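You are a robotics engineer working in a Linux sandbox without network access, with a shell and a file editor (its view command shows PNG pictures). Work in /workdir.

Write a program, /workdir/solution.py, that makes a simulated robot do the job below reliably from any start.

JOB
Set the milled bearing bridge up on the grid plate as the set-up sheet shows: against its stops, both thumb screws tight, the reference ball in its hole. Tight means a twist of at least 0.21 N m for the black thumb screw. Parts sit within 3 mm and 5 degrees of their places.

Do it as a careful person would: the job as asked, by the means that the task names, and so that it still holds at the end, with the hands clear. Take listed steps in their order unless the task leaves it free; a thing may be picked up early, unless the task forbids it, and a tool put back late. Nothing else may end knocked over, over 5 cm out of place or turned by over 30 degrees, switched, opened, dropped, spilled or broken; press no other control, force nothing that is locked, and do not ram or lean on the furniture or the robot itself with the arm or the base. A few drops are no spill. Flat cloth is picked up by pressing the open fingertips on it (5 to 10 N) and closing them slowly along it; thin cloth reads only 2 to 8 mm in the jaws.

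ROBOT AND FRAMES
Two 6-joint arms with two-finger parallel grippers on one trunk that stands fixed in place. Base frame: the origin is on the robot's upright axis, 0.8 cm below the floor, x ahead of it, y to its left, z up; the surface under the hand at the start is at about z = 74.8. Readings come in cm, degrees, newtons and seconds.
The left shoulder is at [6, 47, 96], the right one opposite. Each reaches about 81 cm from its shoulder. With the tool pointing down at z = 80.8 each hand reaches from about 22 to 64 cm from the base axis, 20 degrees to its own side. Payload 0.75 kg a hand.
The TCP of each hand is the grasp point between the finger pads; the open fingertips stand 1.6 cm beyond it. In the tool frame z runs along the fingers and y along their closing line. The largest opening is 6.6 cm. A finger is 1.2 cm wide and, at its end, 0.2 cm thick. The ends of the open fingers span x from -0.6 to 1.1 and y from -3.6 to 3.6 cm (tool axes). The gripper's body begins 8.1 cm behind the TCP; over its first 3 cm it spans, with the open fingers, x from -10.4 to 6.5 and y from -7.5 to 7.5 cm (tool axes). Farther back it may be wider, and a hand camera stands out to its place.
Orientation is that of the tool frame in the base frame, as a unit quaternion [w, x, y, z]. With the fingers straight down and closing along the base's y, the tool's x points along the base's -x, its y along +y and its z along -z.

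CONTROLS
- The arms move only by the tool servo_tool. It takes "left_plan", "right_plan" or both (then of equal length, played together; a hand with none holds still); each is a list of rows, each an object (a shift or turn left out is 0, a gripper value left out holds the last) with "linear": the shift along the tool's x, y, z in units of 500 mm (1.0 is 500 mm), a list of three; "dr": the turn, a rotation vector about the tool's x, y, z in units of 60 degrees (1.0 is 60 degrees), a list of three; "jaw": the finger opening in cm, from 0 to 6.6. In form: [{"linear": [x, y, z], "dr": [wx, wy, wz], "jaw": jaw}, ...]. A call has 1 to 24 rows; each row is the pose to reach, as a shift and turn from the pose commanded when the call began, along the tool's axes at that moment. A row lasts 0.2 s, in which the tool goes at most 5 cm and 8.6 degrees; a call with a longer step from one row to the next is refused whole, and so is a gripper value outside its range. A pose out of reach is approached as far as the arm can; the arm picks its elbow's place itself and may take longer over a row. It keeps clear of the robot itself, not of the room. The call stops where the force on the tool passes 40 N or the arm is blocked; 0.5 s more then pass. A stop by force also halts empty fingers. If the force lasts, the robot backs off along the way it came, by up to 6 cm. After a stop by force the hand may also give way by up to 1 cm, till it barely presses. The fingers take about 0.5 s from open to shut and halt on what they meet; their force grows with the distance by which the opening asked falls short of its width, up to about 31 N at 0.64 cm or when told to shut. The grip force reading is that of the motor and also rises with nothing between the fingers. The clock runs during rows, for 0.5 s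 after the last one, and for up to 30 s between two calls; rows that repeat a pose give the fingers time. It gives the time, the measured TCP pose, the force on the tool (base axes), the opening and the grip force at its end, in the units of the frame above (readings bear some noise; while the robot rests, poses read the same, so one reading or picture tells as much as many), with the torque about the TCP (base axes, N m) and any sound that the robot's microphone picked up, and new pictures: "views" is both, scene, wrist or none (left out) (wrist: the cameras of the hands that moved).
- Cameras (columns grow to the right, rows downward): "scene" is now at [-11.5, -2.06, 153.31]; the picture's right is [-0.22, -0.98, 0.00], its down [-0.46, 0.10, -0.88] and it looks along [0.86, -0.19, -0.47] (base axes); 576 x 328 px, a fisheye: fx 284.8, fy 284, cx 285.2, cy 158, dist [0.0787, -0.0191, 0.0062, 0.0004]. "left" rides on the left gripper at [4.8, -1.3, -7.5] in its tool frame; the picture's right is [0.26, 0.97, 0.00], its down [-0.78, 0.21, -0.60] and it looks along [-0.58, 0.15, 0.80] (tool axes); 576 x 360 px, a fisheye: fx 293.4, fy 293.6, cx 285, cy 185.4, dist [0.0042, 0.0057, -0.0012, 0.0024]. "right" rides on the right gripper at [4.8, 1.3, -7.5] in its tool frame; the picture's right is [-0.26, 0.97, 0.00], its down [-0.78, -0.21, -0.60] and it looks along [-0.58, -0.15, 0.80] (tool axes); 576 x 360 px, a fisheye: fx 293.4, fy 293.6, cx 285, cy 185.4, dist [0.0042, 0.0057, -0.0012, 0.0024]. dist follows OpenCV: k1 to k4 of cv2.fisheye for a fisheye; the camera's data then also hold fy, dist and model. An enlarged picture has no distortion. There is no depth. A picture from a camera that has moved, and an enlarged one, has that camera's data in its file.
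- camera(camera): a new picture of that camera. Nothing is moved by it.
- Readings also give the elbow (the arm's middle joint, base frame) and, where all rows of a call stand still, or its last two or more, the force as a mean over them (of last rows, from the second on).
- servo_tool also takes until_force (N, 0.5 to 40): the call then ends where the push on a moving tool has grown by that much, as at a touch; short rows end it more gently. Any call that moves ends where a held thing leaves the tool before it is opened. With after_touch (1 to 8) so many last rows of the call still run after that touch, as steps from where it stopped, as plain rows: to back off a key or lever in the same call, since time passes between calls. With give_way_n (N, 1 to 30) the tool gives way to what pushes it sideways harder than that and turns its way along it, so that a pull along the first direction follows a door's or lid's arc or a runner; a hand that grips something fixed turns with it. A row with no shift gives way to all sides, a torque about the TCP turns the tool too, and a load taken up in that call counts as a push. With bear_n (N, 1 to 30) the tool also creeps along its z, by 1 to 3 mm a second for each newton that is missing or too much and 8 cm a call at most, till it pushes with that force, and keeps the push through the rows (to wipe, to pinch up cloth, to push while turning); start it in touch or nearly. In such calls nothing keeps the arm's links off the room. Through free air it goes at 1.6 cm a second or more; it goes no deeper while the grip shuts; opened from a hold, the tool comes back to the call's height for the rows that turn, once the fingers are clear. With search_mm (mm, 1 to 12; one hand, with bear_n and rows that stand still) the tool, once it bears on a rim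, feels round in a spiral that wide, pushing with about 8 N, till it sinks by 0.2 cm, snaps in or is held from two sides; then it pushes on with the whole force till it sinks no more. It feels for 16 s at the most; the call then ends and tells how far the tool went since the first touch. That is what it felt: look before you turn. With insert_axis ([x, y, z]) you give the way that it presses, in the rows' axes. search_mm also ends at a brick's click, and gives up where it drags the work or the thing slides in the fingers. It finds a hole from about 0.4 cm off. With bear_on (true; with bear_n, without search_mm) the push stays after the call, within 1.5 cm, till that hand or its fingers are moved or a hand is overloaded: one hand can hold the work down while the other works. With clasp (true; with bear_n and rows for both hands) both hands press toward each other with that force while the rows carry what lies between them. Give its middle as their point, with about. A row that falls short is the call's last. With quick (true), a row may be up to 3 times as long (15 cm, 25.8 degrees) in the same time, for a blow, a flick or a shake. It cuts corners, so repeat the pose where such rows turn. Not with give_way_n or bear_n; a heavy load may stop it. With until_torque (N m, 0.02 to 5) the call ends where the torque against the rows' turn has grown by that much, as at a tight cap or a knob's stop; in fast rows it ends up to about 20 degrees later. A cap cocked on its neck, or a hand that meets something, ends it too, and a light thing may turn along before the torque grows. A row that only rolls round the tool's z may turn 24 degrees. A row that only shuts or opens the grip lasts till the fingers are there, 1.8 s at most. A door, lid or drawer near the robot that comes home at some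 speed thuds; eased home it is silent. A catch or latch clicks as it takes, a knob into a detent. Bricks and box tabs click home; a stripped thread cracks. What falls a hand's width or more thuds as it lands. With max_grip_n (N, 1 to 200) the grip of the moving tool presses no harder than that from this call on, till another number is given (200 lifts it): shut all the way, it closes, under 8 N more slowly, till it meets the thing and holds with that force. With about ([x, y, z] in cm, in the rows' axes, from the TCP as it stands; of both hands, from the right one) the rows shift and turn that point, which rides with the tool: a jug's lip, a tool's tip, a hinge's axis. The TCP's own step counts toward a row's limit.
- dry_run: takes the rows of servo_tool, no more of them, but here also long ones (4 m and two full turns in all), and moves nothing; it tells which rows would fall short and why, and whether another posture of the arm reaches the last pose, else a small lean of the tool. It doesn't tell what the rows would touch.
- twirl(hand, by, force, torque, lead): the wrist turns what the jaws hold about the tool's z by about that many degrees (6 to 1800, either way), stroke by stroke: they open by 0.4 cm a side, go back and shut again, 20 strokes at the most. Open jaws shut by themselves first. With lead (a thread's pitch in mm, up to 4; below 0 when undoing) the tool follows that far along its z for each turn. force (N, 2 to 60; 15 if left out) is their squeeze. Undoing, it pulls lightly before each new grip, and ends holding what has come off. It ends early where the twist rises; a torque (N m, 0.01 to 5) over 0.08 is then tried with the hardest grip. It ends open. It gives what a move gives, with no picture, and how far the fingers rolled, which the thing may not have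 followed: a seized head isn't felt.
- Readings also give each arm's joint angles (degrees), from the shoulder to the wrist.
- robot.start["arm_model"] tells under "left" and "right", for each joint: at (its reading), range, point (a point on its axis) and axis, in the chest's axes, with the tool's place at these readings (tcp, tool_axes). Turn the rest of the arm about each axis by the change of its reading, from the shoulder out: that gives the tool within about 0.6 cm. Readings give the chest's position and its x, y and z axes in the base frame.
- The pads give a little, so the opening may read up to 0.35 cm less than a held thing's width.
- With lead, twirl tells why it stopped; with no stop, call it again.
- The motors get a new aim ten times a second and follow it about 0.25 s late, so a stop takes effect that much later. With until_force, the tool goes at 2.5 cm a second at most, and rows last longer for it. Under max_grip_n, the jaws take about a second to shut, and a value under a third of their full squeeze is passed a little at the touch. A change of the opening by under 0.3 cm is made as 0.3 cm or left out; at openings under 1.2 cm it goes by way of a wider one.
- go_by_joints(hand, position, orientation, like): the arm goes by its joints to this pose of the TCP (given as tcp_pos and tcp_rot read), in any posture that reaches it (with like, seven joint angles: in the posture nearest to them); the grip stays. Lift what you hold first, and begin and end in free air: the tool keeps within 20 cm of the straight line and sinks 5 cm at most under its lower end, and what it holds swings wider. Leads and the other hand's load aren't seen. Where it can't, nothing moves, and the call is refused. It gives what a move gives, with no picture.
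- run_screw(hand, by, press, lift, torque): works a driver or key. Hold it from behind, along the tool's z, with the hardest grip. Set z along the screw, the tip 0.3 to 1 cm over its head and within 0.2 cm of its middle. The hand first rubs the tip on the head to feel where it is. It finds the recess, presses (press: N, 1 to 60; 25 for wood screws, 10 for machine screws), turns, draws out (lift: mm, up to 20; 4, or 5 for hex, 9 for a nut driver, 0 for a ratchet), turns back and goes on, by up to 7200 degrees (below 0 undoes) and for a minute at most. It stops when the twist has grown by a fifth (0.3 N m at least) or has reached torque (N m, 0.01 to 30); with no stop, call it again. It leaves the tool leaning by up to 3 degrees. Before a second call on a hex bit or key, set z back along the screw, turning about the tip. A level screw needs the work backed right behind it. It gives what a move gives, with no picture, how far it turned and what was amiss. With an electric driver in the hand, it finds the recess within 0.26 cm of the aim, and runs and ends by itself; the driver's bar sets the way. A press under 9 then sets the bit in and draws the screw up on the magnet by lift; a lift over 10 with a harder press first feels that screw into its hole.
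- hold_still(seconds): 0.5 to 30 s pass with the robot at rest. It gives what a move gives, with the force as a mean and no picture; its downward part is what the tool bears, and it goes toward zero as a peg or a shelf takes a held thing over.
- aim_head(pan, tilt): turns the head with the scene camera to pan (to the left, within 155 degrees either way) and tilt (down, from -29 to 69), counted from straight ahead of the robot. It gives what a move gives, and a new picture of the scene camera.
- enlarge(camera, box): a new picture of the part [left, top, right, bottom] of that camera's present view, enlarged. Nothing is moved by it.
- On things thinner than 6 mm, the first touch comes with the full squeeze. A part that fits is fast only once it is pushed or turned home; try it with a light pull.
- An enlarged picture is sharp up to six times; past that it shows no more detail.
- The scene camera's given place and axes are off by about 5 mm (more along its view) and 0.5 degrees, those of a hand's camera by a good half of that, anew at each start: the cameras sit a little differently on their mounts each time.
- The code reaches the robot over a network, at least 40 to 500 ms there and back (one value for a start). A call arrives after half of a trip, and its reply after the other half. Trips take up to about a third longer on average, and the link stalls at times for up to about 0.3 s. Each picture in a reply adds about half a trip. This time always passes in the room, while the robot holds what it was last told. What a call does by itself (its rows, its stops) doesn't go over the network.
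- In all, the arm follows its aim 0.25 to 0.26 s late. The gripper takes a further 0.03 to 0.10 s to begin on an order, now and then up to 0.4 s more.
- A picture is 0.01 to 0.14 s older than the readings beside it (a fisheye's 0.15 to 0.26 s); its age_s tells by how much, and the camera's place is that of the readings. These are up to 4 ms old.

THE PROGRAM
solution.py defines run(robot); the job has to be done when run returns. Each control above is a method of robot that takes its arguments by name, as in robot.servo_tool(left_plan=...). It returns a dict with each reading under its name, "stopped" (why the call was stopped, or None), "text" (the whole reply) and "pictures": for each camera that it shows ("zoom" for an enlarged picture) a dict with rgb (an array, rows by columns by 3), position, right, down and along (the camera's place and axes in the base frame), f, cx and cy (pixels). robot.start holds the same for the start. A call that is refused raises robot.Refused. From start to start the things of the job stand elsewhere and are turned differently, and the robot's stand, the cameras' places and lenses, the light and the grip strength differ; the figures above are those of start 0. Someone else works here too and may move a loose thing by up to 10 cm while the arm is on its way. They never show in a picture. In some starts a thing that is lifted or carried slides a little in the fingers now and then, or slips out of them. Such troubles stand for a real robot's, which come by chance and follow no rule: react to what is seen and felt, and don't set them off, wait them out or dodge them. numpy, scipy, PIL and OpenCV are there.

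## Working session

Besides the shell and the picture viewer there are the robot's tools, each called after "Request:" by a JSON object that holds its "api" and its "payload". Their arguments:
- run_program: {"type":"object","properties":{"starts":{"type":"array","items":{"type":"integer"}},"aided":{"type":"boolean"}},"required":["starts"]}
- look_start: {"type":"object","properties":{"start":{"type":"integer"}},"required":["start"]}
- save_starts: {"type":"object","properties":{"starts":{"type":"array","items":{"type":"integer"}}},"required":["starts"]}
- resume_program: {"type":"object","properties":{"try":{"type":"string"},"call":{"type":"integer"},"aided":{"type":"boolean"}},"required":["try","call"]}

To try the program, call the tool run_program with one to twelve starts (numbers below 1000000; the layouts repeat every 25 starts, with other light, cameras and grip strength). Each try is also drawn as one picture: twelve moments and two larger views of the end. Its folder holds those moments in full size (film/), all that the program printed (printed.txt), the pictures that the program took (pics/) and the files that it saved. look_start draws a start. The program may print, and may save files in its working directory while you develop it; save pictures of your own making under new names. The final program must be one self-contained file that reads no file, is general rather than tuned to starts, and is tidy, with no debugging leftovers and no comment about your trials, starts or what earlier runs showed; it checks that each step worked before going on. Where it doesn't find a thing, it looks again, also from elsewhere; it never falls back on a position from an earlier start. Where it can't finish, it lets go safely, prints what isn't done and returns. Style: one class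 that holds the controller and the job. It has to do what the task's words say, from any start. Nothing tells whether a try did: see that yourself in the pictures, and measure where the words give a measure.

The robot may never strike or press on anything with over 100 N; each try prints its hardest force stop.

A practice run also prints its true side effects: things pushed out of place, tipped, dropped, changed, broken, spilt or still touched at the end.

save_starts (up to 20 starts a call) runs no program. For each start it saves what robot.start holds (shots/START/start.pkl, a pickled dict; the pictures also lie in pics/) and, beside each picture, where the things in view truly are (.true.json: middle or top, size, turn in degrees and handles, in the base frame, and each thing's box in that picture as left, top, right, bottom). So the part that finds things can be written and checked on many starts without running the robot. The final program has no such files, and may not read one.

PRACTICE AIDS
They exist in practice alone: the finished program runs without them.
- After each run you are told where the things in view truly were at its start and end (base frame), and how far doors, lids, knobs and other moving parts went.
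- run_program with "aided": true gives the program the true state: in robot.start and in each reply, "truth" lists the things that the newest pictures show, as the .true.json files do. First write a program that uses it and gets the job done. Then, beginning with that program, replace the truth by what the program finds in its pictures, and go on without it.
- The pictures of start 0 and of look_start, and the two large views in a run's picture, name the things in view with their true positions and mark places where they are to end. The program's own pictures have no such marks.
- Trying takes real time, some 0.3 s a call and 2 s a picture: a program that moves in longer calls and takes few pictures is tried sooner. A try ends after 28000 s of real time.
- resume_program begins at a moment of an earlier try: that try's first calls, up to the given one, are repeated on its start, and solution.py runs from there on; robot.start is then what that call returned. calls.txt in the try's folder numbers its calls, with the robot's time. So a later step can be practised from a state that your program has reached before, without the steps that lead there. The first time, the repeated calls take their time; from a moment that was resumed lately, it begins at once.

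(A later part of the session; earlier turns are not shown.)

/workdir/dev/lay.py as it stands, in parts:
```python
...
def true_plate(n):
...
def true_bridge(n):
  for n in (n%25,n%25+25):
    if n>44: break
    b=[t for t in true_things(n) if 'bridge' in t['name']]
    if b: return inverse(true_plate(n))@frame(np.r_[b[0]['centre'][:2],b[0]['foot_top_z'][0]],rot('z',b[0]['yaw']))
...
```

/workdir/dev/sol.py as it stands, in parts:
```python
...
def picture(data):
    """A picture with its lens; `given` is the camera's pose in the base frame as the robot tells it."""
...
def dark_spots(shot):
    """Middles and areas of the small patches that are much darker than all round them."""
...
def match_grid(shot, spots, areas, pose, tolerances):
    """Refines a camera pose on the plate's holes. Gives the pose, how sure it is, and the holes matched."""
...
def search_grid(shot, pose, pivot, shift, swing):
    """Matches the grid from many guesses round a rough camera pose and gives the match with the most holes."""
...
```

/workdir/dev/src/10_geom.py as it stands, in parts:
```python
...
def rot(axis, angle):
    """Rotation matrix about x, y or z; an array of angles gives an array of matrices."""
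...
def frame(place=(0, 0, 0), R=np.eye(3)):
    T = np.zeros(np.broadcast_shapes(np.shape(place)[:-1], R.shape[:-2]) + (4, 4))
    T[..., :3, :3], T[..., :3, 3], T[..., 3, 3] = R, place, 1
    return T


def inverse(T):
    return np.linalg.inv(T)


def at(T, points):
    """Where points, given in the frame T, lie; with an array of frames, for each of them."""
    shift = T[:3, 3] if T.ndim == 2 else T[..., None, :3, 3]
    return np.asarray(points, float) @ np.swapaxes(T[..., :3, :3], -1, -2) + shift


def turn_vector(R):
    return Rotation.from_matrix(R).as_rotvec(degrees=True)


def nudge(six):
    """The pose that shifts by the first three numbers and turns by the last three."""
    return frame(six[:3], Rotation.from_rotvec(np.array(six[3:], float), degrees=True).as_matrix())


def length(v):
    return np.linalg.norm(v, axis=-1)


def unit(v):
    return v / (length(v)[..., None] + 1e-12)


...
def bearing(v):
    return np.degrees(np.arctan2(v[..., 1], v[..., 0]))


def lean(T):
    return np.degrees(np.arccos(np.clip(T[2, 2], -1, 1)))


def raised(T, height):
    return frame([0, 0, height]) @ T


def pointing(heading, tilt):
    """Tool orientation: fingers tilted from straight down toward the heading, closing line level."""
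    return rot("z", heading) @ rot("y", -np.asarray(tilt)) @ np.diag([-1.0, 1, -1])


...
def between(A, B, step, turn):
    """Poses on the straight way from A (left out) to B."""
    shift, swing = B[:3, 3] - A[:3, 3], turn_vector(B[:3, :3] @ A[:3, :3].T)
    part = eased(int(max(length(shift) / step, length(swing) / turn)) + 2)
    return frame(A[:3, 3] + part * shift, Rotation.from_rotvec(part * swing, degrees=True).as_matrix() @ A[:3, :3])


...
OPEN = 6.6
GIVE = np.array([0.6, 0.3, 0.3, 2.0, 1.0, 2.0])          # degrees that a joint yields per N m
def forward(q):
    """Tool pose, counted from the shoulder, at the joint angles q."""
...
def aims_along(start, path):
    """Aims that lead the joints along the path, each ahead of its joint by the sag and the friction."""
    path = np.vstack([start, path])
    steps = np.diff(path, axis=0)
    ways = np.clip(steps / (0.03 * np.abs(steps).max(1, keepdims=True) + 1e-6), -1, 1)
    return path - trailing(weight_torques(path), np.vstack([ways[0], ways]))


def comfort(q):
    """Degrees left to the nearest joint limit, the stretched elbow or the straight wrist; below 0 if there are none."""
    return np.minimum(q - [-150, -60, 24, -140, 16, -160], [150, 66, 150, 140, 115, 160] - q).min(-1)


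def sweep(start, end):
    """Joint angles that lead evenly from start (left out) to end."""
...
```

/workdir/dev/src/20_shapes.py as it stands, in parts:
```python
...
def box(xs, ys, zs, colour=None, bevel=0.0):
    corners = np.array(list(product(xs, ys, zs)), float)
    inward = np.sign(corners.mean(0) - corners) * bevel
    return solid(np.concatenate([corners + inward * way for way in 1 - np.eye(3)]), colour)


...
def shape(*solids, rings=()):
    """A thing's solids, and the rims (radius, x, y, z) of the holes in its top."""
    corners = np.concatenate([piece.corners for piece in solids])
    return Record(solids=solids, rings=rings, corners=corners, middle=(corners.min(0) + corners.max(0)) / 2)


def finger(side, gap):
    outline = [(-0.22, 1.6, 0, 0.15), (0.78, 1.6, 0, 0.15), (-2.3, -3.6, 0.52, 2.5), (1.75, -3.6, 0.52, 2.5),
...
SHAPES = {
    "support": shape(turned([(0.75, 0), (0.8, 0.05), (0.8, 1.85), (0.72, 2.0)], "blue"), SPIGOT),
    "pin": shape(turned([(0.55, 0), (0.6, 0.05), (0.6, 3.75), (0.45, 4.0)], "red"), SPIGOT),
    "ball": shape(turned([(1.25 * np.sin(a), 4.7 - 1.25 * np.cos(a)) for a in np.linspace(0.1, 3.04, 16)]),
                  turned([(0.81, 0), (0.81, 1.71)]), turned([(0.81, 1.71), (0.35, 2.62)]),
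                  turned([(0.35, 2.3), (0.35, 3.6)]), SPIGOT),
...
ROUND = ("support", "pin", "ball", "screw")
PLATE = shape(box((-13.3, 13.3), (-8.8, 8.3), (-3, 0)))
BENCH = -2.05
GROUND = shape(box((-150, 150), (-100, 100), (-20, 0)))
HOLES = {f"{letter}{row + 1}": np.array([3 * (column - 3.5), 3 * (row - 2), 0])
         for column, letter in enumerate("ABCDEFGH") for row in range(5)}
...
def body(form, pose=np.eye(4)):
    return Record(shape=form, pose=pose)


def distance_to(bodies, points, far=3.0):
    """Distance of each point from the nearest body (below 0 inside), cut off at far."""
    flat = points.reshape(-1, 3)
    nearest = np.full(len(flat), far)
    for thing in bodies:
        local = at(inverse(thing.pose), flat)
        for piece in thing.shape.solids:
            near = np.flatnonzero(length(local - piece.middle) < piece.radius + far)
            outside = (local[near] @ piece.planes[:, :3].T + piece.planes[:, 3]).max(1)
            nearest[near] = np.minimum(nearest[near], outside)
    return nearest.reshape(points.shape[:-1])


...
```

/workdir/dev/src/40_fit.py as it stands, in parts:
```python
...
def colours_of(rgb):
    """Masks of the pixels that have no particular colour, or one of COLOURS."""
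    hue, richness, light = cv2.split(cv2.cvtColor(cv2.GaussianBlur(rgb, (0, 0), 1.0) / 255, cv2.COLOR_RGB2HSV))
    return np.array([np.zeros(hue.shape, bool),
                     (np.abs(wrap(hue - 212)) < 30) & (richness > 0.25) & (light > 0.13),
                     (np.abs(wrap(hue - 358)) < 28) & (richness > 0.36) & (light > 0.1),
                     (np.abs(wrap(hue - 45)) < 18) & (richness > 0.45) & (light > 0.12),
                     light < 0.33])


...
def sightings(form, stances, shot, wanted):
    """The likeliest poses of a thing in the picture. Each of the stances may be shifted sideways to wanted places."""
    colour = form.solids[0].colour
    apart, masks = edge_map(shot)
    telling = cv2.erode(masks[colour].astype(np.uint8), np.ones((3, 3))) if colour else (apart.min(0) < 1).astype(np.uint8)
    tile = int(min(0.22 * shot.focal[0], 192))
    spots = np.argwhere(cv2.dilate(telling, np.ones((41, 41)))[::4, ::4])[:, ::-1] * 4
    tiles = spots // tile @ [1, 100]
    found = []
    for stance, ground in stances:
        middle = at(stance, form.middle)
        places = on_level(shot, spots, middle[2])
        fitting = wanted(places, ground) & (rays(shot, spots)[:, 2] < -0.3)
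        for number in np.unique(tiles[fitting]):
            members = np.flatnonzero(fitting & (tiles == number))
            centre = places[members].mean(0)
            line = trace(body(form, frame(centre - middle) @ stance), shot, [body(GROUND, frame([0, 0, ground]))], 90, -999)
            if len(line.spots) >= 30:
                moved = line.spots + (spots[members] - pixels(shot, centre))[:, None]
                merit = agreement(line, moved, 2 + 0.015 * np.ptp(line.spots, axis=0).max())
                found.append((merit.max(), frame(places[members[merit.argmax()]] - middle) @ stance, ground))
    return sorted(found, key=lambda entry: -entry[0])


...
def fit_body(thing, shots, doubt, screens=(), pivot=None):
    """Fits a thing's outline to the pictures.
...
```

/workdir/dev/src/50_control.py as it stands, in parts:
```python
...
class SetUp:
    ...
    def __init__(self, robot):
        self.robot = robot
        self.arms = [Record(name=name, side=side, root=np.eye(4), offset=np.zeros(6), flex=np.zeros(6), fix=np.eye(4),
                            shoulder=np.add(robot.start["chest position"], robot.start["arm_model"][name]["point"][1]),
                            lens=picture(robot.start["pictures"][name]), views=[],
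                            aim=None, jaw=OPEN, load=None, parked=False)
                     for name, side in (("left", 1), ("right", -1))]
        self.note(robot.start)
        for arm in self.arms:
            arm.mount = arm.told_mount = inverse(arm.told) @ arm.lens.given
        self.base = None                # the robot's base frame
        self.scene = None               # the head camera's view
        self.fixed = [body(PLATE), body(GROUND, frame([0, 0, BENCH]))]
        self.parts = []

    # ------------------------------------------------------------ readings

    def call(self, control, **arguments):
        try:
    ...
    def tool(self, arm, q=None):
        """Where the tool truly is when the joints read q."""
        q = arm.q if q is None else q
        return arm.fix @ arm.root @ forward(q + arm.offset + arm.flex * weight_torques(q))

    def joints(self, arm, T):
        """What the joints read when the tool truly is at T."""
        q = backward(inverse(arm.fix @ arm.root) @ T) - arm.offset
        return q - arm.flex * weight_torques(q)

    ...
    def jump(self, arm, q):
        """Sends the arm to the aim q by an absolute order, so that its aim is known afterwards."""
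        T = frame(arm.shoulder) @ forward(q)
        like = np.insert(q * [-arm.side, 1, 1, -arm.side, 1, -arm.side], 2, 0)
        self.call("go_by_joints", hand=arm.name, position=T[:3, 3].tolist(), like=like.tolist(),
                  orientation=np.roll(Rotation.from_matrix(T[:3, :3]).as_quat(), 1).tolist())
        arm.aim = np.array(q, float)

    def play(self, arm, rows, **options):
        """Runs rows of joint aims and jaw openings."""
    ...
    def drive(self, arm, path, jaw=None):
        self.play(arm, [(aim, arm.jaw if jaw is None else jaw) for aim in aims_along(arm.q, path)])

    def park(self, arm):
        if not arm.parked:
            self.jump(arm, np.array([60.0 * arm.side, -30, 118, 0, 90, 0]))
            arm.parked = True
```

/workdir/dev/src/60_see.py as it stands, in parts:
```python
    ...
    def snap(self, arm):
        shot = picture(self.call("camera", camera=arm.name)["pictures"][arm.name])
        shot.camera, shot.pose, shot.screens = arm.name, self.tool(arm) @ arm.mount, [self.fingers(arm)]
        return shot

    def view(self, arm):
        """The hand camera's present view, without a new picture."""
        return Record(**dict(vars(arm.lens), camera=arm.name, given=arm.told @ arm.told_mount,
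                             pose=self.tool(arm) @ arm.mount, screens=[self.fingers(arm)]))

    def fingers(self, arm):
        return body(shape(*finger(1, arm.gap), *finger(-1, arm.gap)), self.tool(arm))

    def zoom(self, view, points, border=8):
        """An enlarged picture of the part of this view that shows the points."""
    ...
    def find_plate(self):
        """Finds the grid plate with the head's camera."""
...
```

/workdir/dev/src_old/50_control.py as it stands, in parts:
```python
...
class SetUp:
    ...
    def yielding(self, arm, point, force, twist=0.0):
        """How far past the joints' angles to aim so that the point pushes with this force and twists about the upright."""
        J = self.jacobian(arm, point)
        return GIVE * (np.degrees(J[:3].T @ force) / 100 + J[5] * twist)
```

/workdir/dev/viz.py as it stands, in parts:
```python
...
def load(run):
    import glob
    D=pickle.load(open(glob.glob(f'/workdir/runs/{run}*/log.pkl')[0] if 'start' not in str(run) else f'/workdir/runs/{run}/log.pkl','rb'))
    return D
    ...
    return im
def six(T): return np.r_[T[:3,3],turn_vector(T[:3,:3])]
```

```bash
cd /workdir && python3 - <<'EOF'
p='dev/src/10_geom.py'; s=open(p).read()
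s=s.replace('''def comfort(q):''','''def yielding(q, force):
    """How far past the angles q to aim so that the tool pushes with this force (N, along the base's axes)."""
    moves = forward(q[..., None, :] + 0.01 * np.eye(6))[..., :3, 3] - forward(q)[..., None, :3, 3]
    return GIVE * np.degrees(moves @ force)


def comfort(q):''')
s=s.replace('''def length(v):''','''def six(T):
    return np.concatenate([T[..., :3, 3], turn_vector(T[..., :3, :3])], -1)


def length(v):''')
s=s.replace('''def nudge(six):
    """The pose that shifts by the first three numbers and turns by the last three."""
    return frame(six[:3], Rotation.from_rotvec(np.array(six[3:], float), degrees=True).as_matrix())''','''def nudge(numbers):
    """The pose that shifts by the first three numbers and turns by the last three; six() undoes it."""
    return frame(numbers[:3], Rotation.from_rotvec(np.array(numbers[3:], float), degrees=True).as_matrix())''')
open(p,'w').write(s)

p='dev/src/20_shapes.py'; s=open(p).read()
s=s.replace('''    corners = np.concatenate([piece.corners for piece in solids])
    return Record(solids=solids, rings=rings, corners=corners, middle=(corners.min(0) + corners.max(0)) / 2)
''','''    corners = np.concatenate([piece.corners for piece in solids])
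    skin = np.concatenate([np.linspace(*piece.ends.swapaxes(0, 1), 12).reshape(-1, 3) for piece in solids])
    return Record(solids=solids, rings=rings, corners=corners, middle=(corners.min(0) + corners.max(0)) / 2,
                  skin=skin[np.unique(skin.round(), axis=0, return_index=True)[1]])
''').replace("def distance_to(bodies, points, far=3.0)","def distance_to(bodies, points, far=3.8)")
open(p,'w').write(s)

p='dev/src/40_fit.py'; s=open(p).read()
s=s.replace('''    hue, richness, light = cv2.split(cv2.cvtColor(cv2.GaussianBlur(rgb, (0, 0), 1.0) / 255, cv2.COLOR_RGB2HSV))
''','''    some = rgb[::8, ::8].reshape(-1, 3) + 1
    cast = some[some.min(1) > 0.65 * some.max(1)].sum(0) + 1000
    even = cv2.GaussianBlur(rgb, (0, 0), 1.0) * (cast.mean() / cast / 255)
    hue, richness, light = cv2.split(cv2.cvtColor(even, cv2.COLOR_RGB2HSV))
''').replace("(richness > 0.25) & (light > 0.13)","(richness > 0.3) & (light > 0.13)")
s=s.replace('''                found.append((merit.max(), frame(places[members[merit.argmax()]] - middle) @ stance, ground))
''','''                for _ in range(3):
                    place = places[members[merit.argmax()]]
                    found.append((merit.max(), frame(place - middle) @ stance, ground))
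                    merit[length(places[members] - place) < 2] = 0
''')
open(p,'w').write(s)
EOF
cat > dev/src/45_grips.py <<'EOF'


# ---------------------------------------------------------------- the set-up sheet, and ways to hold and rest the parts

SHEET = ([("support", hole, frame(HOLES[hole])) for hole in ("C3", "F3", "D2")]
         + [("pin", hole, frame(HOLES[hole])) for hole in ("C4", "F4", "B2")]
         + [("bridge", "the stops", frame([-0.05, -0.5, 2]))]
         + [("clamp", hole, frame(HOLES[hole], rot("z", yaw))) for hole, yaw in (("A3", 0), ("H3", 180))]
         + [("screw", hole, frame(HOLES[hole] + [0, 0, 4.2])) for hole in ("B3", "G3")]
         + [("ball", "H5", frame(HOLES["H5"]))])
PITCH, THREAD = 0.125, 0.68         # the thumb screws' pitch, and how far they go in by turning

# Where a part is held: the point, the hand's heading, how far the fingertips pass the point, and the width there.
HOLDS = {"support": [((0, 0, 1.35), 0, 1.0, 1.6)],
         "pin": [((0, 0, 2.9), 0, 1.3, 1.2)],
         "ball": [((0, 0, 4.7), 0, 1.4, 2.4)],
         "screw": [((0, 0, 1.4), 0, 1.0, 2.8)],
         "bridge": [((2.07, 0, 2.6), heading, 1.0, 4.4) for heading in range(0, 360, 10)],
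         "clamp": [((1.2, 0, 3.8), 0, 1.1, 2.0), ((1.2, 0, 3.8), 180, 1.1, 2.0),
                   ((2.25, 0, 4.0), 90, 0.45, 6.3), ((2.25, 0, 4.0), 270, 0.45, 6.3)]}
# Roll and pitch in which a part lies still on a flat top.
RESTS = {"support": [(0, 90), (0, 180)], "pin": [(0, 90)], "ball": [(0, 84.6)], "screw": [(0, 79.3), (0, 180)],
         "bridge": [(0, 0)], "clamp": [(90, 0), (-90, 0), (0, 39), (0, -90), (0, 180)]}
# Height of a part's origin in its holder, and in a spare hole of the plate.
STORED = {"support": -0.3, "pin": -0.3, "ball": -0.3, "clamp": -0.3, "screw": 3.65, "bridge": BENCH}
PLUGGED = {"support": 0, "pin": 0, "ball": 0, "clamp": 0, "screw": 3.6}
TIPS = np.array([0.28, 0, 1.6])     # between the fingertips, in the tool's frame


def hand_balls(gap):
    """Balls (x, y, z and radius, in the tool's frame) that stand for the hand at this opening."""
    blade = [(x, gap / 2 + y, 1.6 - back, 0) for back in (0, 0.7, 1.5, 2.5, 3.7, 5.2, 6.8)
             for x in np.linspace(-0.22 - 0.4 * back, 0.78 + 0.19 * back, 2 if back < 1 else 3)
             for y in (0.1 * back, min(0.15 + 0.45 * back, 2.75))]
    housing = [(-0.2, 1.5, -9, 1.9), (-0.2, 4, -9, 1.9), (-0.2, 6.2, -9, 2.0), (5.3, 1.4, -8.25, 1.7),
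               (-9.6, 1, -11.3, 2.4), (0, 1.5, -14, 2.4), (0, 1.5, -19, 2.4)]
    half = np.array(blade + housing)
    return np.vstack([half, half * [1, -1, 1, 1]])


def clearance(bodies, tools, balls):
    return (distance_to(bodies, at(tools, balls[..., :3])) - balls[..., 3]).min(-1)


def grips_for(kind):
    """The tool's possible poses in the part's frame, each with a cost that says how awkward it is."""
    grips = []
    for (point, heading, reach, width), tilt, side, shallow in product(
            HOLDS[kind], (5, 18, 30, 38, 45, 52, 90, 128, 140), (1, -1), (False, True)):
        pose = frame(point, pointing(heading, side * tilt)) @ frame([0, 0, 0.25 if shallow else reach] - TIPS)
        if clearance([body(SHAPES[kind])], pose, hand_balls(width + 0.3)) > 0.06:
            opening = min(width + 1.4, OPEN)
            grips.append(Record(pose=pose, width=width, opening=opening, balls=hand_balls(opening),
                                cost=min(abs(tilt - 25) / 50, 1) + 1.5 * shallow + (side < 0) + (opening == OPEN)))
    return grips


def rests(kind, ground, step):
    """The poses, at all yaws, in which a part may lie at the origin of a top at that height."""
    form = SHAPES[kind]
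    turns = [rot("z", yaw) @ rot("y", pitch) @ rot("x", roll)
             for roll, pitch in RESTS[kind] for yaw in range(0, 1 if pitch == 180 and kind in ROUND else 360, step)]
    return [frame([*-(R @ form.middle)[:2], ground - (form.corners @ R[2]).min()], R) for R in turns]


def holder(kind, pose):
    """The piece of its holder round a stored part."""
    if kind == "clamp":
        return body(shape(box((-2.5, 7.2), (-3.5, 3.5), (-3, 0)), box((4.2, 5.55), (-2.7, 2.7), (0, 3.2))), pose)
    return body(shape(box((-2.7, 2.7), (-3.5, 3.5), (-7, 0))), frame(pose[:3, 3]))


def alike(kind, pose):
    """The poses of a part that cannot be told from this one."""
    return pose @ frame(R=rot("z", np.arange(0, 360 if kind in ROUND else 1, 10)))


def level_pivot(thing):
    """A frame at the thing's middle with the plate's axes, given in the thing's frame."""
    return frame(thing.shape.middle, thing.pose[:3, :3].T)
EOF
python3 - <<'EOF'
p='/workdir/dev/src/50_control.py'; s=open(p).read()
s=s[:s.index("    def park(self, arm):")]
s=s.replace('''        self.fixed = [body(PLATE), body(GROUND, frame([0, 0, BENCH]))]
        self.parts = []
''','''        self.fixed = [body(PLATE), body(GROUND, frame([0, 0, BENCH]))]
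        self.fences = [body(GROUND, frame([0, 8.5, BENCH], rot("x", 63)))]      # the sheets that stand behind the plate
        grips = {kind: grips_for(kind) for kind in SHAPES}
        self.parts = [Record(kind=kind, shape=SHAPES[kind], grips=grips[kind], pose=None, last=None, in_hand=None, goal=None)
                      for kind, _, _ in SHEET]
''')
s+='''    def line(self, arm, *poses, pace=0.6):
        """Joint angles that lead the tool straight from each pose to the next, by about pace cm a row."""
        legs = [between(A, B, pace, 4 * pace) for A, B in zip(poses, poses[1:]) if not np.allclose(A, B)]
        return self.joints(arm, np.concatenate([*legs, poses[-1][None]]))

    def glide(self, arm, *poses, pace=0.6):
        self.drive(arm, self.line(arm, self.tool(arm), *poses, pace=pace))

    def jaws(self, arm, jaw, **options):
        self.play(arm, [(arm.aim, jaw)] * 2, **options)

    def bodies(self, without):
        return self.fixed + [part for part in self.parts if part.pose is not None and part is not without]

    def travel(self, arm, T, jaw=None):
        """Goes up, across and down to T, no higher than it takes to clear everything."""
        for other in self.arms:
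            if other is not arm:
                self.park(other)
        here, balls = self.tool(arm), hand_balls(max(arm.gap, jaw or 0))
        if arm.load:
            balls = np.vstack([balls, np.pad(at(arm.load.in_hand, arm.load.shape.skin), ((0, 0), (0, 1)))])
        for level in min(here[2, 3], T[2, 3]) + np.arange(0, 16, 1.5):
            A, B = (raised(X, max(level - X[2, 3], 0)) for X in (here, T))
            start, end = self.joints(arm, A), self.joints(arm, B)
            if clearance(self.bodies(None) + self.fences, self.tool(arm, np.linspace(start, end, 40)), balls).min() > 1.3:
                break
        self.drive(arm, np.vstack([self.line(arm, here, A, pace=1.2), sweep(start, end), self.line(arm, B, T, pace=1.2)]), jaw)

    def settle(self, arm, T, point, slack):
        """Comes down to T; where that point of the tool misses its place, it comes down again, aimed off."""
        aimed = T
        for attempt in range(6):
            self.glide(arm, raised(aimed, 0.7), aimed, pace=0.5)
            miss = at(T, point) - at(self.tool(arm), point)
            across = unit(T[:2, 1]) @ miss[:2]
            if abs(across) < slack * (1 + attempt / 5) and length(miss[:2]) < 0.11 * (1 + attempt / 5):
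                break
            aimed = frame(0.6 * miss) @ aimed

    def sink(self, arm, height, push=0.0):
        """Goes on straight down till the TCP is at that height, and presses for a moment with that force."""
        here = self.tool(arm)
        path = self.line(arm, here, raised(here, height - here[2, 3]), pace=0.35)
        aims = list(arm.aim + path - self.joints(arm, here))
        if push:
            aims += [aims[-1] + yielding(path[-1], [0, 0, -push * part]) for part in (0.5, 1, 1, 1, 0.2)]
        self.play(arm, [(aim, arm.jaw) for aim in aims])

    def rise(self, arm):
        here = self.tool(arm)
        if arm.views and here[2, 3] < 13:
            self.glide(arm, raised(here, 14 - here[2, 3]), pace=1.0)

    def park(self, arm):
        if not arm.parked:
            self.rise(arm)
            self.jump(arm, np.array([60.0 * arm.side, -30, 118, 0, 90, 0]))
            arm.parked, arm.fix = True, np.eye(4)
'''
open(p,'w').write(s)

p='/workdir/dev/src/60_see.py'; s=open(p).read()
s=s.replace('''                    return
        raise''','''                    self.fences.append(body(shape(box((-40, 19), (-63, 63), (78.5, 85))), self.base))     # the robot's deck
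                    return
        raise''')
s+='''
    def vantage(self, arm, point, swerve, tilt, roll, distance):
        """A pose of the tool from which the hand's camera sees the point, or None."""
        R = pointing(bearing(point - arm.root[:3, 3]) + swerve, tilt) @ rot("z", roll)
        T = frame(point - at(frame(R=R) @ arm.mount, [0, -0.12 * distance, distance]), R)
        T[2, 3] = max(T[2, 3], 11)
        for _ in range(12):
            if comfort(self.joints(arm, T)) > 0 and clearance(self.fences, T, hand_balls(OPEN)) > 1:
                return T
            T[:2, 3] += 1.5 * unit(arm.root[:2, 3] - T[:2, 3])
        return None

    def calibrate(self, arm):
        """Fits the arm's stand, its joints' errors and its camera's seat to all its views of the grid."""
        q = np.array([view.q for view in arm.views])
        seen = inverse(np.array([view.pose for view in arm.views]))
        floor = np.diag([0.015] * 3 + [0.05] * 3) ** 2
        weights = inverse(np.linalg.cholesky(np.array([view.spread + floor for view in arm.views])))
        doubt = np.r_[0.8, 0.8, 0.8, 0.1, 0.1, 0.6, 1, 1, 1, 3, 3, 3, 0, 0.05, 0.05, 0.2, 0.2, 0, [0.3] * 6]

        def misfit(x):
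            stand, arm.offset, arm.flex, seat = (x * doubt).reshape(4, 6)
            arm.root, arm.mount = nudge(stand) @ self.base @ frame(arm.shoulder), arm.told_mount @ nudge(seat)
            return np.r_[(weights @ six(seen @ self.tool(arm, q) @ arm.mount)[..., None]).ravel(), x]

        misfit(least_squares(misfit, np.zeros(24)).x)

    def learn_arm(self, arm):
        """Looks at the empty plate from several sides to learn where this hand truly goes."""
        arm.root = self.base @ frame(arm.shoulder)
        if length(arm.root[:2, 3]) > 92:
            return
        for way in ((0, 10, 0, 24), (35, 12, 0, 25), (-35, 12, 0, 25), (0, 22, 0, 36),
                    (0, 15, 45, 24), (0, 15, -45, 24), (0, 30, 0, 15)):
            T = self.vantage(arm, np.zeros(3), *way)
            if T is None:
                continue
            self.travel(arm, T, OPEN)
            shot = self.snap(arm)
            doubt = 0.4 if arm.views else 1
            match = search_grid(shot, shot.pose, self.tool(arm)[:3, 3], [0.6 * doubt] * 3, [2.5 * doubt] * 3)
            if match and match.used.sum() >= 18:
                match.q = arm.q
                arm.views.append(match)
                self.calibrate(arm)

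    def hands(self):
        return [arm for arm in self.arms if len(arm.views) >= 4]

    def check_grid(self, arm):
        """Corrects the hand's place by the holes that it sees from where it is, and gives that picture."""
        shot = self.snap(arm)
        match = match_grid(shot, *dark_spots(shot), shot.pose, (8, 4, 2))
        if match and match.used.sum() >= 6 and match.error < 0.6:
            doubt = np.diag([0.1] * 3 + [0.2] * 3) ** 2
            pose = shot.pose @ nudge(doubt @ inverse(doubt + 2 * match.spread) @ six(inverse(shot.pose) @ match.pose))
            arm.fix, shot.pose = pose @ inverse(shot.pose) @ arm.fix, pose
        return shot

    def look_at(self, arm, part, pose, doubt, pivot):
        """The pose, near the expected one, in which the hand's camera shows the part; None if it does not."""
        shot = self.zoom(self.view(arm), at(pose, part.shape.skin), 8 + 40 * doubt[0])
        best = None
        for width in (1, 2.5, 1.5):
            fit = fit_body(body(part.shape, best.pose if width == 1.5 else pose), [shot], width * np.array(doubt),
                           self.bodies(part), pivot)
            if best is None or fit.merit > best.merit + 0.02:
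                best = fit
            if best.merit > 0.68:
                break
        return best.pose if best.merit > 0.42 else None

    def spot(self, arm, part, doubt):
        """Measures where a part rests."""
        part.last = part.pose
        part.pose = self.look_at(arm, part, part.pose, [doubt, doubt, 0.15, 1.5, 1.5, 3], level_pivot(part))
        if part.pose is None:
            raise RuntimeError(f"the {part.kind} is not where it was expected")

    def spot_in_hand(self, arm, part):
        """Measures how a part sits in the fingers."""
        pose = self.look_at(arm, part, self.tool(arm) @ part.in_hand, [0.18, 0.08, 0.18, 1.5, 5, 1.5],
                            inverse(part.in_hand) @ frame(TIPS / 2))
        if pose is None:
            raise RuntimeError(f"the {part.kind} is not seen in the fingers")
        part.in_hand = inverse(self.tool(arm)) @ pose

    def survey(self, near):
        """Pictures of the bench, nearest to that place first: from the head's camera, then from the hands'."""
        def places(us, vs):
            return sorted((np.array([u, v, 0.0]) for u in us for v in vs), key=lambda place: length(place - near))

        for arm in self.arms:
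            self.park(arm)
        for place in places((-27, 0, 27), (-8,)) + places((-36, -12, 12, 36), (-20,)):
            yield self.zoom(self.scene, [place])
        for place in places((-30, -10, 10, 30), (-18, 0)):
            ways = product(sorted(self.hands(), key=lambda arm: length(arm.root[:3, 3] - place)), (-10, -30, -50))
            for arm, tilt in ways:
                T = self.vantage(arm, place, 0, tilt, 0, 24)
                if T is not None:
                    self.travel(arm, T, OPEN)
                    yield self.snap(arm)
                    break

    def pick_out(self, shot, parts):
        """Gives these parts of one kind the poses in which the picture shows such parts, as far as it does."""
        kind, form, fresh = parts[0].kind, parts[0].shape, parts[0].last is None
        heights = {(STORED[kind], STORED[kind])} | (set() if fresh else {(parts[0].goal[2, 3], 0)})
        stances = [(frame([0, 0, height], rot("z", yaw)), ground)
                   for height, ground in heights for yaw in range(0, 1 if kind in ROUND else 360, 10)]
        if not fresh:
            stances += [(pose, ground) for ground in (BENCH, 0) for pose in rests(kind, ground, 10)]

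        def wanted(places, ground):
            beside = distance_to([self.fixed[0], *self.fixed[2:]], places * [1, 1, 0] - [0, 0, 1.5])
            return (places[:, 1] < 8.5) & (fresh | (beside > -1 if ground == BENCH else beside < 1))

        def apart(A, B):
            return length(at(A, form.skin) - at(B, form.skin)).max()

        known = [part for part in self.parts if part.pose is not None]
        tried, fits = [], []
        for merit, pose, ground in sightings(form, stances, shot, wanted):
            if merit < 0.5 or len(tried) > len(parts) + 3:
                break
            if all(apart(pose, other) > 2.5 for other in tried) and distance_to(known, at(pose, form.middle)) > 0.8:
                tried.append(pose)
                thing, loose = body(form, pose), 0 if fresh else 1
                fits.append(fit_body(thing, [shot], [0.25, 0.25, 0.05 + 0.15 * loose, 2 * loose, 2 * loose, 5],
                                     [body(GROUND, frame([0, 0, ground])), *known], level_pivot(thing)))
        waiting = list(parts)
        for fit in sorted(fits, key=lambda fit: -fit.merit):
            if waiting and fit.merit > 0.57 and all(length(at(fit.pose, form.middle) - at(part.pose, form.middle)) > 2
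                                                    for part in self.parts if part.kind == kind and part.pose is not None):
                waiting.pop().pose = fit.pose
                if fresh and kind != "bridge":
                    self.fixed.append(holder(kind, fit.pose))

    def find(self, parts):
        """Looks for these parts till all are found or there is nowhere left to look from."""
        for shot in self.survey(np.zeros(3) if parts[0].last is None else parts[0].last[:3, 3]):
            for kind in SHAPES:
                missing = [part for part in parts if part.kind == kind and part.pose is None]
                if missing:
                    self.pick_out(shot, missing)
            if all(part.pose is not None for part in parts):
                return
'''
open(p,'w').write(s)
EOF
cat > dev/src/70_job.py <<'EOF'

    # ------------------------------------------------------------ planning

    def rate(self, arm, part, tools, balls):
        """What each pose of the tool costs: more near a joint's limit or an obstacle, and infinity beyond."""
        ease = np.minimum(comfort(self.joints(arm, tools)), comfort(self.joints(arm, raised(tools, 5))))
        room = np.zeros(ease.shape)
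        balls = np.broadcast_to(balls, ease.shape + balls.shape[-2:])
        room[ease > 0] = clearance(self.bodies(part) + self.fences, tools[ease > 0], balls[ease > 0])
        return np.where(room > 0.05, np.maximum(1 - ease / 14, 0) + np.maximum(1.5 - 3 * room, 0), np.inf)

    def bench_places(self, part):
        spots = [spot for spot in np.array(list(product((-20, 0, 20), (-16,), (0,))))
                 if all(length((other.pose[:3, 3] - spot)[:2]) > 12 for other in self.parts
                        if other.pose is not None and other is not part)]
        return [frame(spot) @ pose for spot in spots for pose in rests(part.kind, BENCH, 30)]

    def spare_holes(self, part):
        if part.kind not in PLUGGED:
            return []
        poses = np.array([frame(hole + [0, 0, PLUGGED[part.kind]], rot("z", yaw)) for name, hole in HOLES.items()
                          if name[1] == "1" for yaw in range(0, 1 if part.kind in ROUND else 360, 15)])
        others = self.bodies(part)[len(self.fixed):]
        return list(poses[distance_to(others, at(poses, part.shape.skin)).min(1) > 0.4])

    def route(self, part):
        """The arm, the grip and the end of the first leg on the easiest way to the part's goal.

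        Where no hand can take it there at once, it is set down on the way and taken again. A clamp may
        be left swung aside over the bridge, as its screw then pulls it into line.
        """
        swings = [0, -15, 15, -25, 25, -35, 35] if part.kind == "clamp" else [0]
        ways = list(product(self.hands(), part.grips))
        grips, balls = np.array([grip.pose for grip in part.grips]), np.array([grip.balls for grip in part.grips])
        stations, costs = [], np.zeros((0, len(ways)))
        for more, enough in ((lambda _: [part.pose, *part.goal @ frame(R=rot("z", swings))], 8),
                             (self.spare_holes, 22), (self.bench_places, np.inf)):
            for pose in more(part):
                tools = alike(part.kind, pose)[:, None] @ grips
                stations.append(pose)
                costs = np.vstack([costs, np.concatenate([self.rate(arm, part, tools, balls).min(0) for arm in self.hands()])])
            to_go = np.full(len(stations), np.inf)
            to_go[1:len(swings) + 1] = [5 + abs(swing) / 10 if swing else 0 for swing in swings]
            for _ in range(4):
                holding = (costs + to_go[:, None])[1:].min(0) + [3 + grip.cost for _, grip in ways]
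                to_go = np.minimum(to_go, (costs + holding).min(1))
            if to_go[0] < enough:
                best = np.argmin(costs[0] + holding)
                return *ways[best], stations[1 + np.argmin((costs[:, best] + to_go)[1:])]
        raise RuntimeError(f"no hand can bring the {part.kind} from where it is to its place")

    def stance(self, arm, part, pose, grip, balls):
        """Of the part's poses that are alike, the one that the hand holds most easily with this grip."""
        poses = alike(part.kind, pose)
        tools = poses @ grip
        twist = np.abs(self.joints(arm, tools)[:, [3, 5]]).sum(1)
        return poses[np.argmin(np.minimum(self.rate(arm, part, tools, balls), 9) + twist / 300)]

    def stroke(self, part):
        """The arm and grip that turn a screw farthest at one go, and the headings that they pass, clockwise."""
        choices = []
        for arm, grip in product(self.hands(), [grip for grip in part.grips if grip.cost < 0.5]):
            headings = bearing(part.goal[:3, 3] - arm.root[:3, 3]) + np.arange(70, -71, -7)
            cost = self.rate(arm, part, part.goal @ frame(R=rot("z", headings)) @ grip.pose, grip.balls)
            choices += [(cost[first:first + count].max() + grip.cost + 25 / count, arm, grip, headings[first:first + count])
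                        for count in range(3, 12) for first in range(len(headings) - count + 1)]
        cost, *choice = min(choices, key=lambda entry: entry[0] + abs(entry[3].mean() - bearing(-entry[1].root[:3, 3])) / 500)
        if cost == np.inf:
            raise RuntimeError("no hand can turn the screw")
        return choice

    # ------------------------------------------------------------ handling the parts

    def straddle(self, arm, part, grip):
        """Brings the open fingers down round a part, after a close look at it."""
        T = part.pose @ grip.pose
        above = max(at(part.pose, part.shape.corners)[:, 2].max() - at(T, grip.balls[:, :3])[:, 2].min(), 0)
        self.travel(arm, raised(T, above + 1.5), grip.opening)
        self.spot(arm, part, 0.35)
        T = part.pose @ grip.pose
        self.settle(arm, raised(T, above + 0.35), TIPS, 0.045 if grip.opening == OPEN else 0.11)
        self.sink(arm, T[2, 3])
        if self.tool(arm)[2, 3] > T[2, 3] + 0.35:
            raise RuntimeError(f"the fingers did not get down round the {part.kind}")

    def take(self, arm, part, grip):
        arm.fix = np.eye(4)
        part.pose = self.stance(arm, part, part.pose, grip.pose, grip.balls)
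        self.straddle(arm, part, grip)
        self.jaws(arm, 0)
        if abs(arm.gap + 0.15 - grip.width) > 0.4:
            raise RuntimeError(f"the fingers closed to {arm.gap:.1f} cm on the {part.kind}")
        arm.load, part.in_hand, part.pose = part, inverse(self.tool(arm)) @ part.pose, None
        self.glide(arm, raised(self.tool(arm), 1.5 - part.shape.corners[:, 2].min()), pace=0.4)

    def release(self, arm, pose):
        """Opens the fingers and lifts them clear of the part, which stays at that pose."""
        part, arm.load = arm.load, None
        part.pose = pose
        self.jaws(arm, min(arm.gap + 1.3, OPEN))
        self.glide(arm, raised(self.tool(arm), 3.0))

    def put(self, arm, part, place):
        """Carries the held part to the place, sets it in and looks whether it is there."""
        final = np.allclose(place, part.goal)
        depth = {"bridge": 2.0 if final else 0.3, "screw": 5.0 if final else 1.4}.get(part.kind, 1.1)
        place = self.stance(arm, part, place, inverse(part.in_hand), hand_balls(arm.gap + 1.3))
        entry = frame([0.4, -0.4, depth] if final and part.kind == "bridge" else [0, 0, depth]) @ place
        self.travel(arm, raised(entry, 1.4) @ inverse(part.in_hand))
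        if arm.gap < 0.6:
            raise RuntimeError(f"the {part.kind} has left the fingers")
        shot = self.check_grid(arm)
        self.spot_in_hand(arm, part)
        if final and part.kind == "screw":
            clamp = min((other for other in self.parts if other.kind == "clamp"),
                        key=lambda other: length(other.goal[:3, 3] - place[:3, 3]))
            clamp.pose = fit_body(clamp, [shot], [0.08, 0.08, 0.05, 0.5, 0.5, 2],
                                  [body(part.shape, self.tool(arm) @ part.in_hand), *self.bodies(clamp)]).pose
            entry[:2, 3] = at(clamp.pose, [3, 0, 4.2])[:2]
        grip, tip = inverse(part.in_hand), at(part.in_hand, [0, 0, part.shape.corners[:, 2].min()])
        if comfort(self.joints(arm, place @ grip)) < -5.5 or clearance(self.bodies(part), place @ grip, hand_balls(arm.gap)) < -0.2:
            raise RuntimeError(f"the {part.kind} has slid too far in the fingers")
        self.settle(arm, raised(entry, 0.35) @ grip, tip, 0.1)
        if final and part.kind == "screw":
            self.thread_in(arm, entry @ grip, raised(place, THREAD) @ grip)
            clamp.pose, place = clamp.goal, raised(place, THREAD)
        else:
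            self.sink(arm, (place @ grip)[2, 3] - 0.1, 3.0)
        if self.tool(arm)[2, 3] > (place @ grip)[2, 3] + 0.5:
            raise RuntimeError(f"the {part.kind} did not go down into its place")
        if final and part.kind == "bridge":
            self.push_to_stops(arm, place @ grip)
        self.release(arm, place)
        self.spot(arm, part, 0.12)

    def thread_in(self, arm, entry, T):
        """Leads a screw down through its clamp, and on to the start of the thread."""
        self.sink(arm, entry[2, 3] - 1.6)
        if self.tool(arm)[2, 3] > entry[2, 3] - 1.0:
            raise RuntimeError("the screw did not enter its clamp")
        self.glide(arm, raised(T, 2.0), raised(T, 0.5), pace=0.3)
        self.sink(arm, T[2, 3] - 0.1, 3.0)

    def push_to_stops(self, arm, T):
        """Slides the held bridge to its end stop, then back to the other two."""
        rows, here, q = [], self.tool(arm), arm.q
        for shift, force in (([-0.1, -0.25, -0.1], [-3, 0, -1]), ([-0.1, 0.1, -0.1], [-2.5, 6, -1])):
            path = self.line(arm, here, frame(shift) @ T, pace=0.25)
            aims = list(aims_along(q, path))
            here, q = frame(shift) @ T, path[-1]
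            rows += aims + [aims[-1] + part * yielding(q, force @ arm.root[:3, :3]) for part in (0.5, 1, 1, 1, 0.5, 0.1)]
        self.play(arm, [(aim, 0) for aim in rows])

    def tighten(self, part):
        """Runs a thumb screw down, stroke by stroke, till it resists."""
        arm, grip, headings = self.stroke(part)
        part.pose = frame(part.pose[:3, 3], rot("z", headings[0]))
        self.straddle(arm, part, grip)
        height, twists = part.pose[2, 3], []
        advance = PITCH * np.ptp(headings) / 360
        for _ in range(int(1.5 * THREAD / advance)):
            arc = self.joints(arm, frame([*part.goal[:2, 3], height], rot("z", headings)) @ grip.pose)
            back = [arm.aim, *aims_along(arc[-1], arc[-2::-1])[1:]] if twists else [arm.aim]
            forth = aims_along(arc[0], arc[1:]) + yielding(arc, [0, 0, -2.5])
            self.play(arm, [(aim, grip.width + 1) for aim in back] + [(aim, 0) for aim in (back[-1], *forth[1:])])
            twists.append(arm.wrench[5])
            height = max(height - advance, part.goal[2, 3])
            if twists[-1] - np.median(twists) > 0.3:
                break
        arm.load = part
        self.release(arm, frame([*part.goal[:2, 3], height]))
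        self.spot(arm, part, 0.12)

    def recover(self):
        """Brings the hands clear after a setback. What is still held stays in the fingers."""
        for arm in self.arms:
            if arm.load and arm.gap < 0.6:
                arm.load.last, arm.load = self.tool(arm), None
            if not arm.parked:
                if not arm.load:
                    self.jaws(arm, min(arm.gap + 1.3, OPEN))
                self.rise(arm)
                self.jump(arm, arm.aim)

    # ------------------------------------------------------------ the job

    def in_place(self, part):
        off = inverse(part.goal) @ part.pose
        if part.kind == "bridge":
            gaps = at(off, [[-6.85, -2.5, 0.6], [-4.45, 2.9, 0.6], [4.55, 2.9, 0.6]])[[0, 1, 2], [0, 1, 1]] * [1, -1, -1] + [6.85, 2.9, 2.9]
            return np.abs(gaps).max() < 0.3 and gaps.max() < 0.1 and abs(off[2, 3]) < 0.3
        rise = THREAD + 0.3 if part.kind == "screw" else 0.3
        return (length(off[:2, 3]) < 0.5 and -0.4 < off[2, 3] < rise and lean(off) < 6
                and (part.kind in ROUND or abs(bearing(off[:3, 0])) < 42))

    def place(self, part):
        for _ in range(10):
            try:
                arm = next((arm for arm in self.arms if arm.load), None)
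                if arm is None:
                    if part.pose is None:
                        self.find([part])
                    if part.pose is None:
                        raise RuntimeError(f"the {part.kind} was not found")
                    if self.in_place(part):
                        if part.kind == "screw":
                            self.tighten(part)
                        return
                    arm, grip, place = self.route(part)
                    self.take(arm, part, grip)
                self.put(arm, part, place)
            except RuntimeError as trouble:
                print(f"Trying again, as {trouble}.")
                self.recover()
        raise RuntimeError(f"the {part.kind} could not be set in its place")

    def prepare(self):
        for arm in self.arms:
            self.park(arm)
        self.find_plate()
        for arm in self.arms:
            self.learn_arm(arm)
        self.find(self.parts)

    def step(self, kind, goal):
        part = min((part for part in self.parts if part.kind == kind and part.goal is None),
                   key=lambda part: np.inf if part.pose is None else 3 * part.pose[1, 3] + abs(part.pose[0, 3]))
        part.goal = goal
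        self.place(part)
EOF
cat > dev/plan.py <<'EOF'
from lay import *
TR={'support':[(-29.7,1.3),(-33.9,-3.5),(-25.5,-3.5)],'pin':[(-33.9,1.3),(-25.5,1.3),(-29.7,-3.5)],'ball':[(-21.3,1.3)],'clamp':[(21.3,.28),(21.3,5.7)],'screw':[(35,.28),(35,5.7)]}
def make(n,cls=SetUp,robot=None):
    job=cls(robot or Record(start=start(1))); job.base=inverse(true_plate(n))
    job.fences.append(body(shape(box((-40, 19), (-63, 63), (78.5, 85))), job.base))
    for a in job.arms:
        a.root=job.base@frame(a.shoulder); a.views=[0]*7 if length(a.root[:2,3])<92 else []
    left={k:list(v) for k,v in TR.items()}
    for p in job.parts:
        if p.kind=='bridge': p.pose=true_bridge(n)
        else: p.pose=frame([*left[p.kind].pop(),STORED[p.kind]]); job.fixed.append(holder(p.kind,p.pose))
    return job
def gname(part,g):
    t=np.degrees(np.arccos(-g.pose[2,2])); return ('e' if g.width>6 else '')+'%d'%round(t*(-1 if g.pose[2,0]>0 else 1))+('s' if g.cost>=1.5+(g.width>6)+(g.pose[2,0]>0) else '')
def pname(part,P):
    h=[k for k,v in HOLES.items() if length(v[:2]-P[:2,3])<.1]; return (h[0] if h else '(%d,%d)'%tuple(P[:2,3]))+('/%d'%round(bearing(P[:3,0])) if part.kind=='clamp' else '')
if __name__=='__main__':
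  for n in map(int,sys.argv[1:]):
    t=time.time(); job=make(n); out=[]
    for kind,name,goal in SHEET:
        part=min((p for p in job.parts if p.kind==kind and p.goal is None),key=lambda p: np.inf if p.pose is None else 3*p.pose[1,3]+abs(p.pose[0,3])); part.goal=goal; legs=[]
        try:
            if part.pose is None: raise RuntimeError
            while not job.in_place(part) and len(legs)<6:
                a,g,P=job.route(part); legs.append(a.name[0].upper()+gname(part,g)+'>'+pname(part,P)); part.pose=P
            if kind=='screw':
                for c in job.parts:
                    if c.kind=='clamp': c.pose=c.goal
                a,g,h=job.stroke(part); legs.append('turn'+a.name[0].upper()+gname(part,g)+':%d'%np.ptp(h))
        except RuntimeError as e: legs.append('FAIL'); part.pose=goal
        out.append(kind[:2]+' '+' '.join(legs))
    print(n,'%.0fs'%(time.time()-t),' | '.join(out),flush=True)
EOF
bash dev/build.sh; python3 dev/plan.py 1 0 6 7 9 15 & python3 dev/plan.py 100 103 34 112 11 21 > /tmp/o2 2>&1; wait; cat /tmp/o2
```

```text
1 13s su L52>C3 | su L30s>C1 R30s>F3 | su L52>D2 | pi L45>C4 | pi L30>C1 R38>F4 | pi L30>B2 | br R38>(0,0) | cl R30>B1/-15 L30>A3/0 | cl Re30>H1/60 R30>H3/180 | sc R52>B3 turnL38:70 | sc R30>G3 turnR30:70 | ba L30>C1 R38>H5
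0 15s su L52>C3 | su L52>F3 | su L52>D2 | pi L30>C4 | pi L45>F4 | pi L30>B2 | br R45>(0,0) | cl Re30>D1/0 L30>A3/0 | cl Re38>H1/75 R45>H3/155 | sc R38>E1 L30>B3 turnL30:70 | sc R52>G3 turnR45:70 | ba L30>E1 R52>H5
6 11s su L52>A1 R52>C3 | su L52>A1 R52>F3 | su L52>A1 R38s>D2 | pi L45>A1 R52>C4 | pi L45>A1 R38>F4 | pi L45>A1 R38>B2 | br R45>(0,0) | cl Re30>C1/-15 Re52>A3/0 | cl Re38>H1/60 R38>H3/145 | sc R52>B3 turnR45:56 | sc R52>G3 turnR38:70 | ba L52>A1 R45>H5
7 16s su L52>A1 R38s>C3 | su L52>A1 R38s>F3 | su L52>A1 R38s>D2 | pi L38>A1 R45>C4 | pi L38>A1 R38>F4 | pi L45>B2 | br R30>(0,0) | cl R18>E1/-90 R45>A3/-35 | cl Re30>G1/60 R38s>H3/180 | sc R52>B3 turnR45:56 | sc R30>G3 turnR30:70 | ba L38>A1 R38>H5
9 10s su L52>C3 | su L52>C1 R52>F3 | su L52>D2 | pi L52s>C4 | pi L38>C1 R38>F4 | pi L38>B2 | br R38>(0,0) | cl R30>D1/-75 Le52>A3/0 | cl Re30>H1/60 R30>H3/180 | sc R52>B3 turnL45:62 | sc R30>G3 turnR30:70 | ba L38>C1 R38>H5
15 16s su R52>C3 | su L45s>(-20,-15) R52s>F3 | su L45s>(-20,-15) R52s>D2 | pi L45s>(-20,-14) R52s>C4 | pi L45s>(-20,-14) R52s>F4 | pi L45s>(-20,-14) R52s>B2 | br R30>(0,0) | cl R30>A3/0 | cl R30>H3/180 | sc R30>B3 turnR30:70 | sc R30>G3 turnR18:63 | ba R45>H5
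100 13s su R52>C3 | su L52>A1 R52>F3 | su L52>A1 R52>D2 | pi L45>A1 R38>C4 | pi L45>A1 R30>F4 | pi L45>A1 R30>B2 | br R30>(0,0) | cl Re30>A3/0 | cl Re38>H1/45 R30>H3/155 | sc R52>B3 turnR38:70 | sc R45>G3 turnR30:70 | ba R52s>H5
103 13s su R52>C3 | su L52>A1 R52>F3 | su L52>A1 R52>D2 | pi L45>A1 R38>C4 | pi L45>A1 R30>F4 | pi L45>A1 R30>B2 | br R38>(0,0) | cl Re30>A3/0 | cl Re38>H1/45 R30>H3/165 | sc R52>B3 turnR38:69 | sc R45>G3 turnR30:69 | ba R52>H5
34 11s su L52>A1 R45s>C3 | su L52>B1 R52>F3 | su L52>B1 R52>D2 | pi FAIL | pi L45>A1 R45>F4 | pi L52s>B2 | br R45>(0,0) | cl FAIL | cl Re38>H1/75 R38>H3/165 | sc R52>B3 FAIL | sc R45>G3 turnR38:69 | ba L45>A1 R52>H5
112 11s su R52>C3 | su R30s>F3 | su R30s>D2 | pi R30>C4 | pi R30>F4 | pi R30>B2 | br R-30s>(-20,-16) R30>(0,0) | cl R18>A3/0 | cl R18>H3/180 | sc R30>B3 turnR5:70 | sc R30>G3 turnR5:69 | ba R30>H5
11 10s su R5>C3 | su R52>F3 | su R5>D2 | pi R30>C4 | pi R30>F4 | pi R30>B2 | br R30>(0,0) | cl R30>A3/0 | cl R30>H3/180 | sc R30>B3 turnR5:70 | sc R30>G3 turnR5:70 | ba R30>H5
21 14s su L52>C3 | su L52>C1 R30s>F3 | su L52>D2 | pi L38>C4 | pi L30>C1 R38>F4 | pi L30>B2 | br R38>(0,0) | cl R30>A1/-30 L30>A3/0 | cl Re30>H1/45 R30>H3/180 | sc R45>B3 turnL30:70 | sc R30>G3 turnR30:70 | ba L30>B1 R38>H5
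```

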